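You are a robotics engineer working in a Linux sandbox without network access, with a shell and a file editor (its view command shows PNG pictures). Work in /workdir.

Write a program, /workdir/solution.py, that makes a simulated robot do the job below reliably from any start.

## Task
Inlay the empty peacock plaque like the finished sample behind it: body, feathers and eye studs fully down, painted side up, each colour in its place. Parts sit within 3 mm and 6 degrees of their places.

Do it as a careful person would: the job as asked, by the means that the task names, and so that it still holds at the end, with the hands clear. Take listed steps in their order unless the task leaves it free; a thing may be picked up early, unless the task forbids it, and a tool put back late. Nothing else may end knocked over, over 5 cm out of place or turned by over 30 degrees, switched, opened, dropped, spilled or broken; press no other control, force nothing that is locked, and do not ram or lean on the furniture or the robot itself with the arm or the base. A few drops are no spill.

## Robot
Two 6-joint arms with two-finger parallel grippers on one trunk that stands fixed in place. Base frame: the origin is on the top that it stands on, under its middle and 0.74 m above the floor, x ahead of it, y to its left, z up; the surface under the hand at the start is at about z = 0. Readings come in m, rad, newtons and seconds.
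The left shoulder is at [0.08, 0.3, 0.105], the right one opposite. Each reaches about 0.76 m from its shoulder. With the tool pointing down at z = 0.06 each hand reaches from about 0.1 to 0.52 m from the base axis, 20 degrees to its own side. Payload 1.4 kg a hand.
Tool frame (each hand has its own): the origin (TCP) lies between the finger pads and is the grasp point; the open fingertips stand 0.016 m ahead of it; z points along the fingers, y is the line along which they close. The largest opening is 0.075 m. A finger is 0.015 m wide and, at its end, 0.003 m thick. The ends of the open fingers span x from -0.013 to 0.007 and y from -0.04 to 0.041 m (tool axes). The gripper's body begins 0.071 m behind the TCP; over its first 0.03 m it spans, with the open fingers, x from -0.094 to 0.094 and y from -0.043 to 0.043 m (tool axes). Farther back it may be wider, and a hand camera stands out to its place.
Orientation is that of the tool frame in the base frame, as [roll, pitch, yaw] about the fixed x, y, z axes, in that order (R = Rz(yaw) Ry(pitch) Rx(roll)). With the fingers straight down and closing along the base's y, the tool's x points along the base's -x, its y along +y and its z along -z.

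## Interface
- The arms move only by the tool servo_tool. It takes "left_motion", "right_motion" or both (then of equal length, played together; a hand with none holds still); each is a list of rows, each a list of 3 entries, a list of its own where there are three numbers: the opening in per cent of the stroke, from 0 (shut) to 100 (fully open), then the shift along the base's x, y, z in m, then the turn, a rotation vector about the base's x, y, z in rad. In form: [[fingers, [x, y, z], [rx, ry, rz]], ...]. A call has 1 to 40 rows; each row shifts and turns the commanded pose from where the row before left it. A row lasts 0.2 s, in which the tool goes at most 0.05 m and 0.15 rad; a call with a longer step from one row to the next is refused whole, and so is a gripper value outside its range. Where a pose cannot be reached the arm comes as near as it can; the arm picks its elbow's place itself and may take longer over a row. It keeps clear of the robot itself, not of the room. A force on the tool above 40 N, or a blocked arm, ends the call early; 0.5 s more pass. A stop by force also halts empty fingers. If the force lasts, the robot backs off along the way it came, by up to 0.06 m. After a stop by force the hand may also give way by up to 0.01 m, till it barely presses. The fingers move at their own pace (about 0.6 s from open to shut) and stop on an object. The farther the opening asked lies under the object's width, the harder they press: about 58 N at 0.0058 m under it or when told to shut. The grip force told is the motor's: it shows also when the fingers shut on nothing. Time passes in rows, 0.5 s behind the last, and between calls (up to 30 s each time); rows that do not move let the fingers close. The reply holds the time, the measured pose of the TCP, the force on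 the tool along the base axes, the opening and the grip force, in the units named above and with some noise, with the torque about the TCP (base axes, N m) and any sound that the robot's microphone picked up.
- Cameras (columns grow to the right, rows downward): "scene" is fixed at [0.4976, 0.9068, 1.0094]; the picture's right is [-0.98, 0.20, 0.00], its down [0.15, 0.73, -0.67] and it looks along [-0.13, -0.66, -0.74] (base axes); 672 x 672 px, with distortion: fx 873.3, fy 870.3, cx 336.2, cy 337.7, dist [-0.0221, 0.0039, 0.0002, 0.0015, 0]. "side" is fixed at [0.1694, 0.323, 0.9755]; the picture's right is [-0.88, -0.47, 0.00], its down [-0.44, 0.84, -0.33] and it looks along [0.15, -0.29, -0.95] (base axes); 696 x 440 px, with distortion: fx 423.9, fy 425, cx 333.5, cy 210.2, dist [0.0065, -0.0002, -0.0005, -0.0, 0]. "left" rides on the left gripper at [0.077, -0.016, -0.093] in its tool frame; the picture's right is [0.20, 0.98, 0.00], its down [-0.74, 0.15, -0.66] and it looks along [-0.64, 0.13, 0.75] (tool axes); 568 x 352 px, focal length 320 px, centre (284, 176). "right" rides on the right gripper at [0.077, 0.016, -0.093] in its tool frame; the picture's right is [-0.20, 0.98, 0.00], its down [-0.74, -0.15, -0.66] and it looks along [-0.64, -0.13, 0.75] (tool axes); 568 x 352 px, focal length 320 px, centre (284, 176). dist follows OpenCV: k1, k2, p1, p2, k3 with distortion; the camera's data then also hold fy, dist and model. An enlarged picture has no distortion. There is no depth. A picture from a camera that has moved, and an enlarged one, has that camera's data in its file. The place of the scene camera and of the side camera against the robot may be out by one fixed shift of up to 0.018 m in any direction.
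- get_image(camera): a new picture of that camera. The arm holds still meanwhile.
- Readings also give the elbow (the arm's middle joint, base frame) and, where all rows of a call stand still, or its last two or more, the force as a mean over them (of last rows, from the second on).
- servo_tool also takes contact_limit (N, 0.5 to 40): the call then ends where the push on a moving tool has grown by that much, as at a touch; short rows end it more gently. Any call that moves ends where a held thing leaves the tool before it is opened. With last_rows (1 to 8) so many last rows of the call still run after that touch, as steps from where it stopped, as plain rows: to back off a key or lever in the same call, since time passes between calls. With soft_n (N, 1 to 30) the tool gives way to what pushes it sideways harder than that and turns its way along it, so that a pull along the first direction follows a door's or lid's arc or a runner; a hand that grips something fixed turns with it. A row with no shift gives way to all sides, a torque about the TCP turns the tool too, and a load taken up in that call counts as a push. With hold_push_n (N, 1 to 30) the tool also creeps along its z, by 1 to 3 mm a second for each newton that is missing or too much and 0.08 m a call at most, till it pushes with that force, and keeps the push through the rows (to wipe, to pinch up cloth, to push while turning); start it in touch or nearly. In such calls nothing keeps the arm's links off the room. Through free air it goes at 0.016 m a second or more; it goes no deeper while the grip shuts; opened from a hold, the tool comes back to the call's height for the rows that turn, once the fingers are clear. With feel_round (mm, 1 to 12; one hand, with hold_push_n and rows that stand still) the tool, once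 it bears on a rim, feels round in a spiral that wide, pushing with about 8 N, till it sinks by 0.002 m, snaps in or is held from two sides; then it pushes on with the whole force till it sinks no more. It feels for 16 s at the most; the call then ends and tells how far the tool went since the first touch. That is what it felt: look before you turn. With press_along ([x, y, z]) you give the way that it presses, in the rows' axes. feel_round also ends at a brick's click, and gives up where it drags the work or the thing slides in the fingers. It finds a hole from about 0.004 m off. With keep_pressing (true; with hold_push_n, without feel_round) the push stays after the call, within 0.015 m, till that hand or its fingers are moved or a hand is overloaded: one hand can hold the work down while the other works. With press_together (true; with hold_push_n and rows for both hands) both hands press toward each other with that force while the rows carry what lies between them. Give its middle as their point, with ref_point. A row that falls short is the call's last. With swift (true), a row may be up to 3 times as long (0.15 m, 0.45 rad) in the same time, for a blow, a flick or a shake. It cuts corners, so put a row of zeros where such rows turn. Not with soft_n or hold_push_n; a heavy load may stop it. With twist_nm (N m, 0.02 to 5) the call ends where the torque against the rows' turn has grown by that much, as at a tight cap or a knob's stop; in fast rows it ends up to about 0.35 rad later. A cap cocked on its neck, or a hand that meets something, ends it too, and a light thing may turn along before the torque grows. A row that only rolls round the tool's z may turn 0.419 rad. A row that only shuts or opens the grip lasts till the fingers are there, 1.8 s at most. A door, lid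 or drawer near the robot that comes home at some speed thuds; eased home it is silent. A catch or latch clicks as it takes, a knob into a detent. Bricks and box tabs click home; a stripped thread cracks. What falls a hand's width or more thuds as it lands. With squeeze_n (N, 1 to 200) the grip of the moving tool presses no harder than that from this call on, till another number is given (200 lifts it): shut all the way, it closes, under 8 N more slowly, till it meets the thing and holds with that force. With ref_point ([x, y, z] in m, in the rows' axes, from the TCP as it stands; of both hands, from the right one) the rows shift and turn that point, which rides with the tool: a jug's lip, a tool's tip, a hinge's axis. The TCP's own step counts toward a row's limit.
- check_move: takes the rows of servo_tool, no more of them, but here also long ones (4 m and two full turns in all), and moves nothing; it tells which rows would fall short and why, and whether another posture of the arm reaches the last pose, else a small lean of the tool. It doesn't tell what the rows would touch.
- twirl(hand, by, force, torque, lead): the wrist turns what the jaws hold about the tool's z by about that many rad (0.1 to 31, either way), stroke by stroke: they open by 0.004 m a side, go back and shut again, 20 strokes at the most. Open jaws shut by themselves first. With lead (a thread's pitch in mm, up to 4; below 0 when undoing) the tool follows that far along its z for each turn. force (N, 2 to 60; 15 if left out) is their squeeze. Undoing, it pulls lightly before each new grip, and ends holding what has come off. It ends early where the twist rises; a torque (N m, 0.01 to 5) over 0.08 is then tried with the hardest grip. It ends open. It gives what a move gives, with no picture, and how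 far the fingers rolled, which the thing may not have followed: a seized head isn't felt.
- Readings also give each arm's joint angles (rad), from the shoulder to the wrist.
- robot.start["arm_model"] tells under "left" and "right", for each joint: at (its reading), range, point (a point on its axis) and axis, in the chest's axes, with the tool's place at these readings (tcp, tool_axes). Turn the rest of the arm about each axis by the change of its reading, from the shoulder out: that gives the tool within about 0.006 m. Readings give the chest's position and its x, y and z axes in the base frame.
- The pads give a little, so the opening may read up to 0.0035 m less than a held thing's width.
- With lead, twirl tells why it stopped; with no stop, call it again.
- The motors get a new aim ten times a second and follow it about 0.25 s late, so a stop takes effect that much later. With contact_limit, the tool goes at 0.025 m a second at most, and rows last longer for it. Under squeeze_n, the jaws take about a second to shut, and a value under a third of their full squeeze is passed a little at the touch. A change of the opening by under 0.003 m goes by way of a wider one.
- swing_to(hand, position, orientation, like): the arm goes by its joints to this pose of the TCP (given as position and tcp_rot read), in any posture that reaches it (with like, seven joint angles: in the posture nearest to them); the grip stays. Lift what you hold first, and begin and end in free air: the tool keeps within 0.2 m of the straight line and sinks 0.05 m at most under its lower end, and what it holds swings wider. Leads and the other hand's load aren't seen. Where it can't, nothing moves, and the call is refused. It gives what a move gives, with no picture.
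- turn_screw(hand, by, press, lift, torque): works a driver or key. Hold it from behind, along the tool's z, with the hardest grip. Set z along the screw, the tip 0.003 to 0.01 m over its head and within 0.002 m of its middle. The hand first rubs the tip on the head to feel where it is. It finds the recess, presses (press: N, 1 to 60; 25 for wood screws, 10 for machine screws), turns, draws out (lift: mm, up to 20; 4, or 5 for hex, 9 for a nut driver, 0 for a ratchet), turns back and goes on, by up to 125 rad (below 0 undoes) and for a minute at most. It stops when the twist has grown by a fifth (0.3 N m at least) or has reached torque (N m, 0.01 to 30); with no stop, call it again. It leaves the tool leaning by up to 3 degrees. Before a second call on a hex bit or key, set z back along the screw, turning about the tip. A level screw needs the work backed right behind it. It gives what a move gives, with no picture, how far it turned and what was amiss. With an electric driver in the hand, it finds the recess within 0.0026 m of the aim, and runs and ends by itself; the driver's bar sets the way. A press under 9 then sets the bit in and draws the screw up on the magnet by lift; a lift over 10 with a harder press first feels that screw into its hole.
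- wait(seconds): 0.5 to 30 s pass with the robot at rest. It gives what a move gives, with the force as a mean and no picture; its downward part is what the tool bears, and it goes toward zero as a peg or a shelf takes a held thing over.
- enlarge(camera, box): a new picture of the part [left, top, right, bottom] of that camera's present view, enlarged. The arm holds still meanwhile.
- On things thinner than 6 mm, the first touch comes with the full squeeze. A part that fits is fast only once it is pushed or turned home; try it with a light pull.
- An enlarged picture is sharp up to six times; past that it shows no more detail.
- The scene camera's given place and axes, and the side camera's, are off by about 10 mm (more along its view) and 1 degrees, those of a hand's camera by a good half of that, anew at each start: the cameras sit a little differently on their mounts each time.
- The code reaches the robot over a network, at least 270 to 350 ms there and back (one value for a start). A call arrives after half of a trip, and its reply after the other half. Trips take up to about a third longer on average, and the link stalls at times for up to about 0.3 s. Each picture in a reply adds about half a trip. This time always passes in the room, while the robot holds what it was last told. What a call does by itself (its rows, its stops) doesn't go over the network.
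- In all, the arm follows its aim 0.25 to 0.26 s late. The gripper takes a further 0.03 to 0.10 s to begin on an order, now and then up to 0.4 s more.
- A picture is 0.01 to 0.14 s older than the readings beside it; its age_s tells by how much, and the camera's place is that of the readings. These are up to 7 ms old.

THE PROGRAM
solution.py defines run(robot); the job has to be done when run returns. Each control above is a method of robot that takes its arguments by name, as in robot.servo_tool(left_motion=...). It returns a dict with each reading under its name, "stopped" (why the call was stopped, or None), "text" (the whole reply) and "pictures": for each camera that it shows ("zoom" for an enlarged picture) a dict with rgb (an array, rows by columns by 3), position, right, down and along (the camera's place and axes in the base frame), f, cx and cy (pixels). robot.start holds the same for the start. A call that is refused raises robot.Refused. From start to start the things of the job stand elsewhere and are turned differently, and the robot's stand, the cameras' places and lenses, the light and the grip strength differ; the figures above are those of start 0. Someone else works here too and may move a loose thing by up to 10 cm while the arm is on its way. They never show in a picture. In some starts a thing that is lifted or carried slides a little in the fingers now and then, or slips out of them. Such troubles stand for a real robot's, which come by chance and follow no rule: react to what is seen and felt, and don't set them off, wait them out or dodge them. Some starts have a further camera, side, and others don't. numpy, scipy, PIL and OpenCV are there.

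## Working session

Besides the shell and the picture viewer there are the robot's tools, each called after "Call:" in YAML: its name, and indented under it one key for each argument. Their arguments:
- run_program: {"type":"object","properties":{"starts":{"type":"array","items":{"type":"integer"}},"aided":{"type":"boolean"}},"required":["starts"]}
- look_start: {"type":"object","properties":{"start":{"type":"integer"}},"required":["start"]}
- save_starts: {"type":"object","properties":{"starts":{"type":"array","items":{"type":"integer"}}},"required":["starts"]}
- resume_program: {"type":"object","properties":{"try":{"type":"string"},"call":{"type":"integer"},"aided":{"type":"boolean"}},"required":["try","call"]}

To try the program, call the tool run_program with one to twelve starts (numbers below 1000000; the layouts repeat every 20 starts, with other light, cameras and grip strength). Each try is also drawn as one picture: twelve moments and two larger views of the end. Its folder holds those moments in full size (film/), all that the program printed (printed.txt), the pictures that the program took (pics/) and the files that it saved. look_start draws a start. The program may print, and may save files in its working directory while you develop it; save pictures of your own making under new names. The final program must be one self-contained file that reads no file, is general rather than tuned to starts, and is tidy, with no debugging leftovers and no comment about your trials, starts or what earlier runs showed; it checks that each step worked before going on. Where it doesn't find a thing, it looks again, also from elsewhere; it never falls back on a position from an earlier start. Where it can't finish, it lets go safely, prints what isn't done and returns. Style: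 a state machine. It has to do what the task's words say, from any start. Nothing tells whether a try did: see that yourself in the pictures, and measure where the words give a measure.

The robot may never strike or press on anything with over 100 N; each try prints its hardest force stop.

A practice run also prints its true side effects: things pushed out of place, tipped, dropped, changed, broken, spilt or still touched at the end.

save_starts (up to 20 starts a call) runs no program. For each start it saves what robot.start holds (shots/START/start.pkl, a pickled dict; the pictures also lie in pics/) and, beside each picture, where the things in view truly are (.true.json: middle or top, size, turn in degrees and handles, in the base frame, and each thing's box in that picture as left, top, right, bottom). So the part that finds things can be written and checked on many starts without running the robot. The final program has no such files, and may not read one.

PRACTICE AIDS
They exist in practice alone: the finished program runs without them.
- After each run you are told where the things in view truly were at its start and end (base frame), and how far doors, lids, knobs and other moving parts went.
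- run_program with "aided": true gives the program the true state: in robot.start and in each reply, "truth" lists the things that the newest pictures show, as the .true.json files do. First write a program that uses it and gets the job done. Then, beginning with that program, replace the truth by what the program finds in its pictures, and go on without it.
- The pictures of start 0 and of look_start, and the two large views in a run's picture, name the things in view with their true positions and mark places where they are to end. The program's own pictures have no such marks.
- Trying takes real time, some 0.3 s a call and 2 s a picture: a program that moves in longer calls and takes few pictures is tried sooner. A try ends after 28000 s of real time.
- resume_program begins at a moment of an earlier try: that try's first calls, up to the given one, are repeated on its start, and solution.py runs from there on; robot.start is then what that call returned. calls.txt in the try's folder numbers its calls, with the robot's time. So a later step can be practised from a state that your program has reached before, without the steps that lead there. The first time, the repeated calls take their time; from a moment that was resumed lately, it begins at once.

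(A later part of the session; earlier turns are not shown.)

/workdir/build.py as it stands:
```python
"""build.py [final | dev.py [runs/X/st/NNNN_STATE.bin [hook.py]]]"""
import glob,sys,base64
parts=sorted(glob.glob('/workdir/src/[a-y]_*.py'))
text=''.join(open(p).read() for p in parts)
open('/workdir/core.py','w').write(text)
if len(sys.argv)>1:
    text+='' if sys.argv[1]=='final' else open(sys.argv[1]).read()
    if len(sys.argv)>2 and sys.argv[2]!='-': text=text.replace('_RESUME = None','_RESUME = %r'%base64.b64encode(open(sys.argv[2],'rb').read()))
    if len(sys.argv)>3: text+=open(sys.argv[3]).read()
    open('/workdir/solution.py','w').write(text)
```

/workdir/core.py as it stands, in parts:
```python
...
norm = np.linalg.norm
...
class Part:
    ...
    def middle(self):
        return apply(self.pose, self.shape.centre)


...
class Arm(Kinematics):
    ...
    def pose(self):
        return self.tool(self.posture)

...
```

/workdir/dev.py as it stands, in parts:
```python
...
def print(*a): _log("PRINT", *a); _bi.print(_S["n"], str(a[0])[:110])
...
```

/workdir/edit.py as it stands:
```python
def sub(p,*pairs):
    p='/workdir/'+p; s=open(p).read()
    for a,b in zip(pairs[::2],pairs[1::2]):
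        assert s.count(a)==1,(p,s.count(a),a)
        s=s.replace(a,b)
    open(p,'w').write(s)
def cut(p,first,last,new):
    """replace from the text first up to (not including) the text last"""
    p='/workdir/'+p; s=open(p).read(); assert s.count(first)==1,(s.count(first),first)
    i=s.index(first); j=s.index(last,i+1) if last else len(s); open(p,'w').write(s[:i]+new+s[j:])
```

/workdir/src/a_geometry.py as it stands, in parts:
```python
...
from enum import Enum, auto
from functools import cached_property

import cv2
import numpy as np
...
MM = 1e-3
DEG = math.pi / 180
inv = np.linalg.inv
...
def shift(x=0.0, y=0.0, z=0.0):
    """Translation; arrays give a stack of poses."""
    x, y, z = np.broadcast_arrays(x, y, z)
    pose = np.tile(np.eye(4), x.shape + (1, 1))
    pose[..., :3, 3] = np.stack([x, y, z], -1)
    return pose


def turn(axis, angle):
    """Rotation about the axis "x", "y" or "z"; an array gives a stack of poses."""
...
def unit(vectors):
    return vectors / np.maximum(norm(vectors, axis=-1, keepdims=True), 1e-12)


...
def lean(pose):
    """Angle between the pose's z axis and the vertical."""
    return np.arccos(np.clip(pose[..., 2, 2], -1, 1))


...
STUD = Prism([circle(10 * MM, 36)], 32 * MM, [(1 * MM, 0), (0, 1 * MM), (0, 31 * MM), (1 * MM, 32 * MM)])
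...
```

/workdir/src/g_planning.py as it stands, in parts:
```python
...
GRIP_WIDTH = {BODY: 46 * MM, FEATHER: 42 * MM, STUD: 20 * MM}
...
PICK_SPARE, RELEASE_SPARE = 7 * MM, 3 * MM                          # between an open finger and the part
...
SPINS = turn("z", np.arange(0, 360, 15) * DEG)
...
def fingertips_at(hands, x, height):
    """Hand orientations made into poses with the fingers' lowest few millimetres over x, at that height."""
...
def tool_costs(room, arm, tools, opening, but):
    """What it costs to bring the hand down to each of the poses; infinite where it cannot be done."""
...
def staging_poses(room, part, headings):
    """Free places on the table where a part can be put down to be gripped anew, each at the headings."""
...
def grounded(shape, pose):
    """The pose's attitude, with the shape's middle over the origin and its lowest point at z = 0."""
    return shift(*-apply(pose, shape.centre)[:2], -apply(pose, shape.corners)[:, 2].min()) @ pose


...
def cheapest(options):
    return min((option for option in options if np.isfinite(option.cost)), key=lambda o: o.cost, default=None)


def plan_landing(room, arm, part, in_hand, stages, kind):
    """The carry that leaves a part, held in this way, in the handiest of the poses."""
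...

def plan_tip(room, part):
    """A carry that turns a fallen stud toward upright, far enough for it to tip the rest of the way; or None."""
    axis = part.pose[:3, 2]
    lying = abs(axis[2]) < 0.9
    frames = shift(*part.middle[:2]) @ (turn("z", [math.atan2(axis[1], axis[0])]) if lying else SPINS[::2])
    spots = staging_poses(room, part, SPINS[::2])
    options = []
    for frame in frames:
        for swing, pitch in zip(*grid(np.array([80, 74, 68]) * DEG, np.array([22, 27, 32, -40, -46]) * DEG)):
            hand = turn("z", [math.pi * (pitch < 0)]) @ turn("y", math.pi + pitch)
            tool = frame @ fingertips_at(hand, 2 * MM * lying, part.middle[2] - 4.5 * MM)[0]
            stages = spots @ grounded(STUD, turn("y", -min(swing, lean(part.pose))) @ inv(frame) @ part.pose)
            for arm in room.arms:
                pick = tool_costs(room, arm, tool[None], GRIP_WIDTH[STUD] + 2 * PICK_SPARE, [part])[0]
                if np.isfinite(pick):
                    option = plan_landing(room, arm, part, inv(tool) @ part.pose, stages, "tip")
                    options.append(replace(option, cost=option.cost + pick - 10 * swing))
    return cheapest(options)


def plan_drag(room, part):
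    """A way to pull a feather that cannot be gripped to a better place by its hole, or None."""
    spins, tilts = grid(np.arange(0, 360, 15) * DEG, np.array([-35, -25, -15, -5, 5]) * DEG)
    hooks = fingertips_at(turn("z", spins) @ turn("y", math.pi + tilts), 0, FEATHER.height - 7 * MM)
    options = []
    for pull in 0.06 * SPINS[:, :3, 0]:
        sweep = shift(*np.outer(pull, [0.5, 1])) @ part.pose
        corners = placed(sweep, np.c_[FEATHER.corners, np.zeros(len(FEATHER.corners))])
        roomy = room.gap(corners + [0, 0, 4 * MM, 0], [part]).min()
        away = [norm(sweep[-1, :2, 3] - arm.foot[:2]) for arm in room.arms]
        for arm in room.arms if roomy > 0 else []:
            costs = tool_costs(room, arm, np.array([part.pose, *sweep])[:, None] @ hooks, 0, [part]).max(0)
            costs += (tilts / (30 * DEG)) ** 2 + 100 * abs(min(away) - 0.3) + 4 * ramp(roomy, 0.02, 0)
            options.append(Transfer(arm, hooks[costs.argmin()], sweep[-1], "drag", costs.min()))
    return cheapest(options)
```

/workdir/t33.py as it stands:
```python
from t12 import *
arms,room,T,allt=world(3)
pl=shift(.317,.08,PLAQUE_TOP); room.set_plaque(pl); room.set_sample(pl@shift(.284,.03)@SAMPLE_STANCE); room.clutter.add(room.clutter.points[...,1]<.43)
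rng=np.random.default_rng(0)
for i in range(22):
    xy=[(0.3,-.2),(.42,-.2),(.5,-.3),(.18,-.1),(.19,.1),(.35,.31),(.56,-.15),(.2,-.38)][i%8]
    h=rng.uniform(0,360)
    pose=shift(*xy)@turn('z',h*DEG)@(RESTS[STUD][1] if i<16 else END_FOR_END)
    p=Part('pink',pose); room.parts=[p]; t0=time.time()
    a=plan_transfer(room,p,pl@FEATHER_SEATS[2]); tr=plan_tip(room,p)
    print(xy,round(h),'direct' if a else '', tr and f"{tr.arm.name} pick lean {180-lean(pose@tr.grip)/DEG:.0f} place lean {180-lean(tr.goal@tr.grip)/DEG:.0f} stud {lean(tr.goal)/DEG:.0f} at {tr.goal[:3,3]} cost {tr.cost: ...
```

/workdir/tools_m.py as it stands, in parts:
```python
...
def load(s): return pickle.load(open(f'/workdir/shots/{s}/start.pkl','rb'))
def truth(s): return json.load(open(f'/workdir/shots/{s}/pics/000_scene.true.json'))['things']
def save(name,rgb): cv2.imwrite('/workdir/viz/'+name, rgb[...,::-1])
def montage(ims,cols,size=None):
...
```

```bash
cd /workdir && python3 - <<'EOF'
from edit import *
cut('src/g_planning.py','def plan_tip','def plan_drag','''def plan_tip(room, part):
    """A carry that turns a fallen stud toward upright, far enough for it to tip the rest of the way; or None.

    Where the hand cannot lean toward the stud's top for that, it first lays the stud with its top toward the arm.
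    """
    axis = part.pose[:3, 2]
    lying = abs(axis[2]) < 0.9
    frames = shift(*part.middle[:2]) @ (turn("z", [math.atan2(axis[1], axis[0])]) if lying else SPINS[::2])
    ways = [(swing, 180 * (tilt < 0), tilt) for swing in (80, 74, 68) for tilt in (22, 27, 32, -40, -46)]
    ways += [(0, flip, tilt) for flip in (0, 180) for tilt in (15, 0, -20, -35) if lying]
    spots = staging_poses(room, part, SPINS[::2])
    options = []
    for frame, (swing, flip, tilt), arm in product(frames, np.array(ways) * DEG, room.arms):
        hand = turn("z", [flip]) @ turn("y", math.pi + tilt)
        tool = frame @ fingertips_at(hand, 2 * MM * lying, part.middle[2] - 4.5 * MM)
        pick = tool_costs(room, arm, tool, GRIP_WIDTH[STUD] + 2 * PICK_SPARE, [part])[0]
        if np.isfinite(pick):
            stages = spots @ grounded(STUD, turn("y", -min(swing, lean(part.pose))) @ inv(frame) @ part.pose)
            facing = (unit(arm.foot[:2] - stages[:, :2, 3]) * stages[:, :2, 2]).sum(1) > 0.6
            option = plan_landing(room, arm, part, inv(tool[0]) @ part.pose, stages[facing | (swing > 0)], "tip")
            options.append(replace(option, cost=option.cost + pick + 10 * (90 * DEG - swing)))
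    return cheapest(options)


''')
sub('src/a_geometry.py','from functools import cached_property\n','from functools import cached_property\nfrom itertools import product\n')
EOF
python3 build.py dev.py; python3 t33.py | head -16; (python3 t12.py 0 1 2 3 4 5 6 7 8 9 > /tmp/a.txt & python3 t12.py 10 11 12 13 14 15 16 17 18 19 > /tmp/b.txt; wait); cat /tmp/a.txt /tmp/b.txt
```

```text
(0.3, -0.2) 229  right pick lean 46 place lean 34 stud 10 at [ 0.36 -0.21  0.  ] cost 3.0 0.8s
(0.42, -0.2) 97  right pick lean 27 place lean 47 stud 16 at [ 0.36 -0.21  0.  ] cost 3.2 0.7s
(0.5, -0.3) 15  None 0.6s
(0.18, -0.1) 6  right pick lean 22 place lean 46 stud 22 at [ 0.14 -0.06  0.  ] cost 4.4 0.7s
(0.19, 0.1) 293  right pick lean 40 place lean 40 stud 10 at [ 0.2  -0.12  0.  ] cost 3.9 0.7s
(0.35, 0.31) 329  left pick lean 22 place lean 46 stud 22 at [ 0.28 -0.12  0.  ] cost 5.7 0.6s
(0.56, -0.15) 218  right pick lean 46 place lean 34 stud 10 at [ 0.36 -0.21  0.  ] cost 2.4 0.6s
(0.2, -0.38) 263  right pick lean 32 place lean 48 stud 10 at [ 0.36 -0.21  0.  ] cost 2.8 0.6s
(0.3, -0.2) 196  right pick lean 46 place lean 34 stud 10 at [ 0.36 -0.21  0.  ] cost 3.0 0.7s
(0.42, -0.2) 337  None 0.6s
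(0.5, -0.3) 294  right pick lean 15 place lean 15 stud 90 at [ 0.39 -0.27  0.01] cost 16.2 0.6s
(0.18, -0.1) 1  right pick lean 22 place lean 46 stud 22 at [ 0.14 -0.06  0.  ] cost 4.4 0.7s
(0.19, 0.1) 309  right pick lean 22 place lean 46 stud 22 at [0.2  0.12 0.  ] cost 4.5 0.8s
(0.35, 0.31) 12  left pick lean 22 place lean 46 stud 22 at [ 0.28 -0.12  0.  ] cost 6.1 0.6s
(0.56, -0.15) 263  right pick lean 46 place lean 34 stud 10 at [ 0.36 -0.21  0.  ] cost 2.5 0.8s
(0.2, -0.38) 63  right pick lean 32 place lean 48 stud 10 at [ 0.36 -0.21  0.  ] cost 3.4 0.7s
0 0.08  r8 l10 l10 l8 r10 l20r0 r10 r10l0 r0l0 l20 r22 r35r0 r0 34
1 0.18  r20 l0 l16 l0 l8l0 l8 l16 l0 l0 l0 r28l0 r22 r0 13
2 0.06  r8 l16 l0 l0 l16l8 FAILteal[0.14 0.28] r0 r0l0 r0l0 r20 r10 r0 r0 35
3 0.08  r28r8 l0 l22 l0 l16 l16 r0 r0l0 r0l0 r0l0 r10 r0 r0 29
4 0.18  r20 l0 l0 l0 l22 l0 r8 l10 r0l0 r0l0 r0l0 r35l0 r10 19
5 0.13  r16 l0 l0 l8 l22/l8 l8 r0 r0l0 r0l0 r0l0 r28l0 r10 r0 26
6 0.06  r50l0 l0 l0 l0 r10 l8 r0 r0l0 r0l0 r20 r10 r0 r0 27
7 0.06  r22 l0 l10 l0 l8 l8 r0 r0l0 r0l0 r20 r10 r20 r10 21
8 0.08  r8 r10l0 l0 l0 l25/DRAG[506. 356.]l8/ l10r0 r0 l10 r0l0 r0l0 r10 r10 r0 47
9 0.13  r16 l0 l8 l16 l16 l20l8 r0 l10 l10 r0l0 r8l0 r20 r0 8
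10 -0.02  r20r0 l22 l0 r16 r0 l0r0 r0 r10 r10 r10 r0 r20 r0 18
11 0.08  r8 l10 l0 l8 r10 l8 r0 r0l0 r0l0 r0l0 r10 r0 r0 17
12 0.08  r8 l16 l10 l16 r10 l10r0 r0 r0l0 r0l0 r0l0 r10 r35r0 r0 35
13 0.13  r35/r10 l0 l10 l8 l22/l8 l8 r0 l0 r0l0 r0l0 r8l0 r20 r0 43
14 -0.02  r0 r0l0 l0 l8 FAILgreen[0.57 0.15] l10r0 r0 r10 r10 r10 r0 r0 r0 31
15 -0.02  r0 l20 l0 l22 r10r8 r8 r0 r10 r10 r10 r0 r0 r0 18
16 0.06  r28/r0 l0 l0 l0 l8 l8 r0 r0l0 r0l0 r20 r10 r0 r0 19
17 0.08  r8 l0 l0 l16 FAILgreen[0.59 0.3 ] l20r0 r0 r0l0 r10l0 r0l0 r10 r0 r0 32
18 -0.02  r8 l0 l10 r16 r8 l22 r0 r10 r10 r10 r0 r0 r0 1
19 0.18  r35l0 l0 l16 l8 l25/DRAG[520. 442.]l16l0 l16 l22 l0 l0 l10 r0l0 r35l0 r0 33
```

```bash
cd /workdir && sed -i 's/\* stages\[:, :2, 2\]).sum(1) > 0.6/* stages[:, :2, 2]).sum(1) > -0.1/; s/it first lays the stud with its top toward the arm\./it first lays the stud down another way round./' src/g_planning.py && python3 build.py dev.py && python3 t33.py | head -16 | grep -c None; cat > t34.py <<'EOF'
from t12 import *
ims=[]
for s,pt in ((14,(.57,.15)),(17,(.59,.3)),(2,(.14,.28)),(8,(.56,.36))):
    st=load(s); p=st['pictures']['scene']; 
    d=np.array([*pt,0])-p['position']; u=np.array([d@p['right'],d@p['down']])/(d@p['along'])*p['f']+[p['cx'],p['cy']]; u=u.astype(int)
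    im=np.asarray(p['rgb']); x0=np.clip(u[0]-130,0,672-260);y0=np.clip(u[1]-130,0,672-260)
    ims.append(cv2.resize(np.clip(im[y0:y0+260,x0:x0+260]*(220/np.percentile(im,97)),0,255).astype('u1'),(650,650),interpolation=cv2.INTER_CUBIC))
    for t in truth(s):
        if norm(np.array(t['centre'][:2])-pt)<.2: print(s,t['name'],t['centre'],t.get('size'),t.get('yaw'))
save('c4_e.png',montage(ims,2))
EOF
python3 t34.py
```

```text
0
14 tail feather [0.57, 0.153, 0.01] [0.041, 0.087, 0.02] -54.0
14 tail feather [0.465, 0.257, 0.01] [0.041, 0.087, 0.02] -13.0
17 tail feather [0.595, 0.3, 0.01] [0.041, 0.087, 0.02] 174.0
17 tail feather [0.442, 0.364, 0.01] [0.041, 0.087, 0.02] -4.0
2 tail feather [0.145, 0.284, 0.01] [0.041, 0.087, 0.02] 1.0
2 tail feather [0.284, 0.274, 0.01] [0.041, 0.087, 0.02] -9.0
8 tail feather [0.57, 0.344, 0.01] [0.041, 0.087, 0.02] 20.0
8 tail feather [0.423, 0.381, 0.01] [0.041, 0.087, 0.02] 29.0
```

View /workdir/viz/c4_e.png

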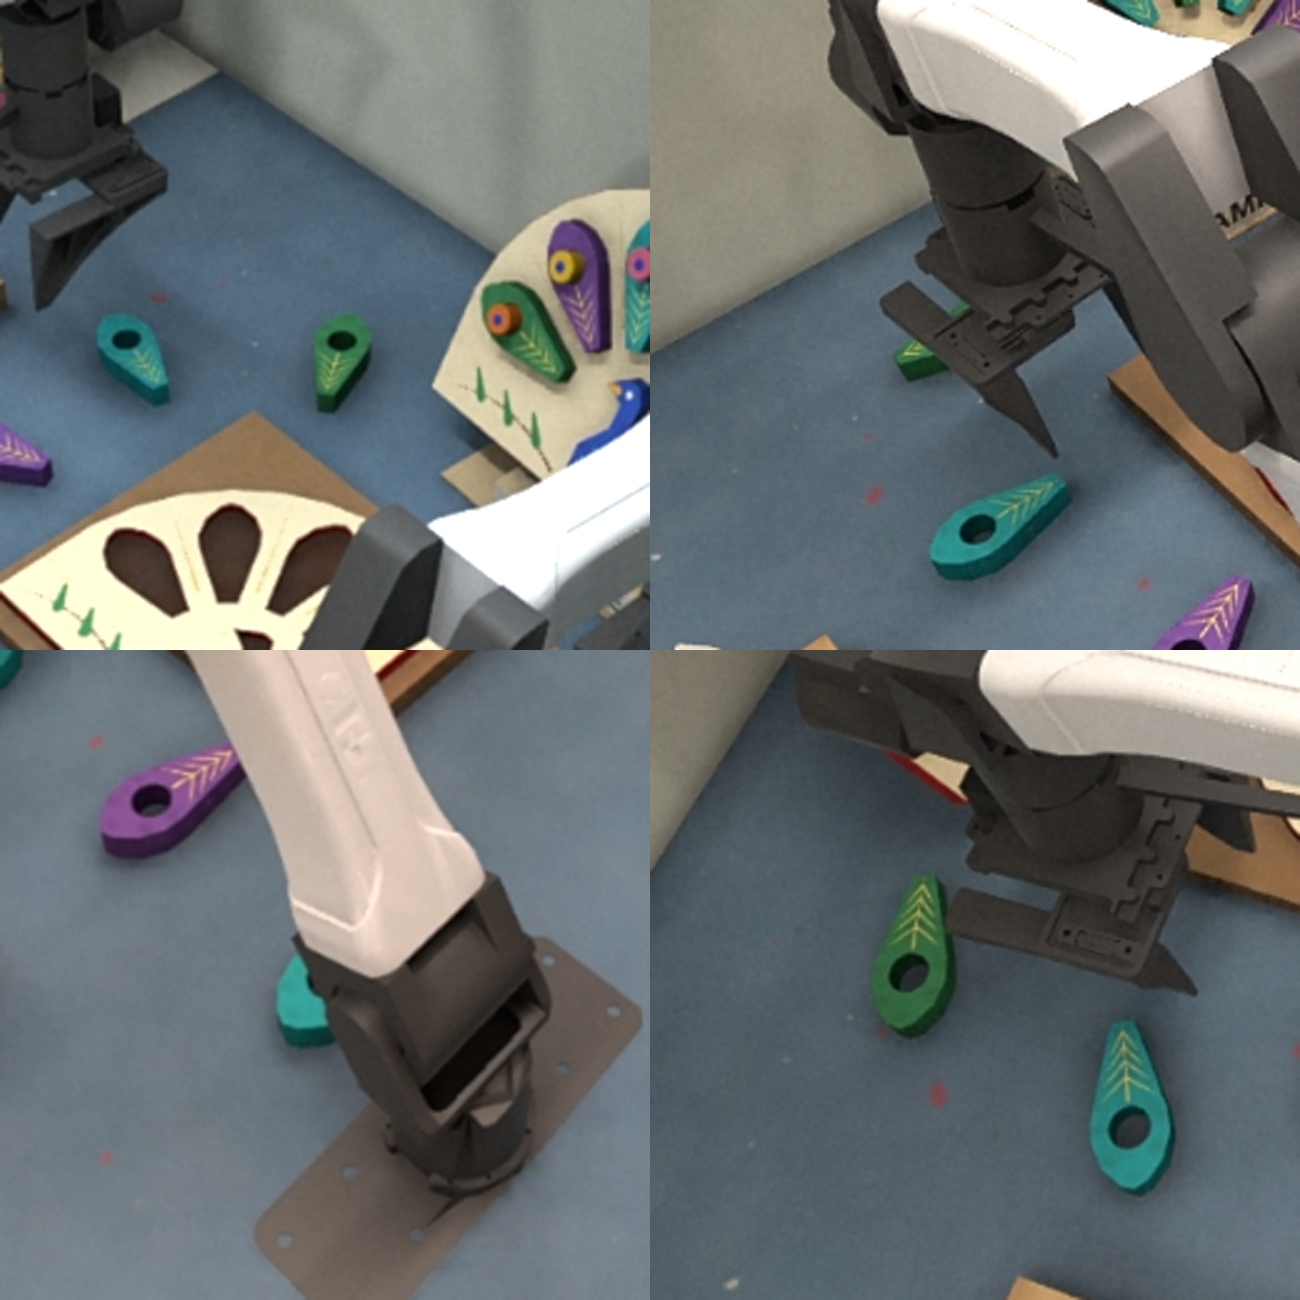

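```bash
cd /workdir && ls && wc -l src/*.py && python3 build.py dev.py && python3 -c "import ast;ast.parse(open('solution.py').read())"
```

```text
an12.py
an4.py
an4b.py
an7.py
an8.py
ba1.pkl
ba1.py
base0.py
build.py
col1.py
core.py
dev.py
edit.py
err1.py
err2.py
exp1.py
exp2.py
exp3.py
fing.pkl
fit1.pkl
fit1.py
fr1.py
geo1.py
ins.py
kin0.py
lg.sh
mount1.py
off.py
part1.py
pics
runs
shot.py
shots
sight.pkl
solution.py
src
start0
t1.py
t10.py
t11.py
t12.py
t13.py
t2.py
t20.py
t21.py
t22.py
t23.py
t24.py
t25.py
t26.py
t27.py
t28.py
t29.py
t3.py
t30.py
t31.py
t32.py
t33.py
t34.py
t4.py
t5.py
t6.py
t7.py
t8.py
t9.py
t9b.py
tools_m.py
vis0.py
viz
   262 src/a_geometry.py
    72 src/b_kinematics.py
   222 src/c_vision.py
   296 src/d_finding.py
   157 src/e_room.py
   134 src/f_arm.py
   314 src/g_planning.py
   631 src/h_job.py
  2088 total
```

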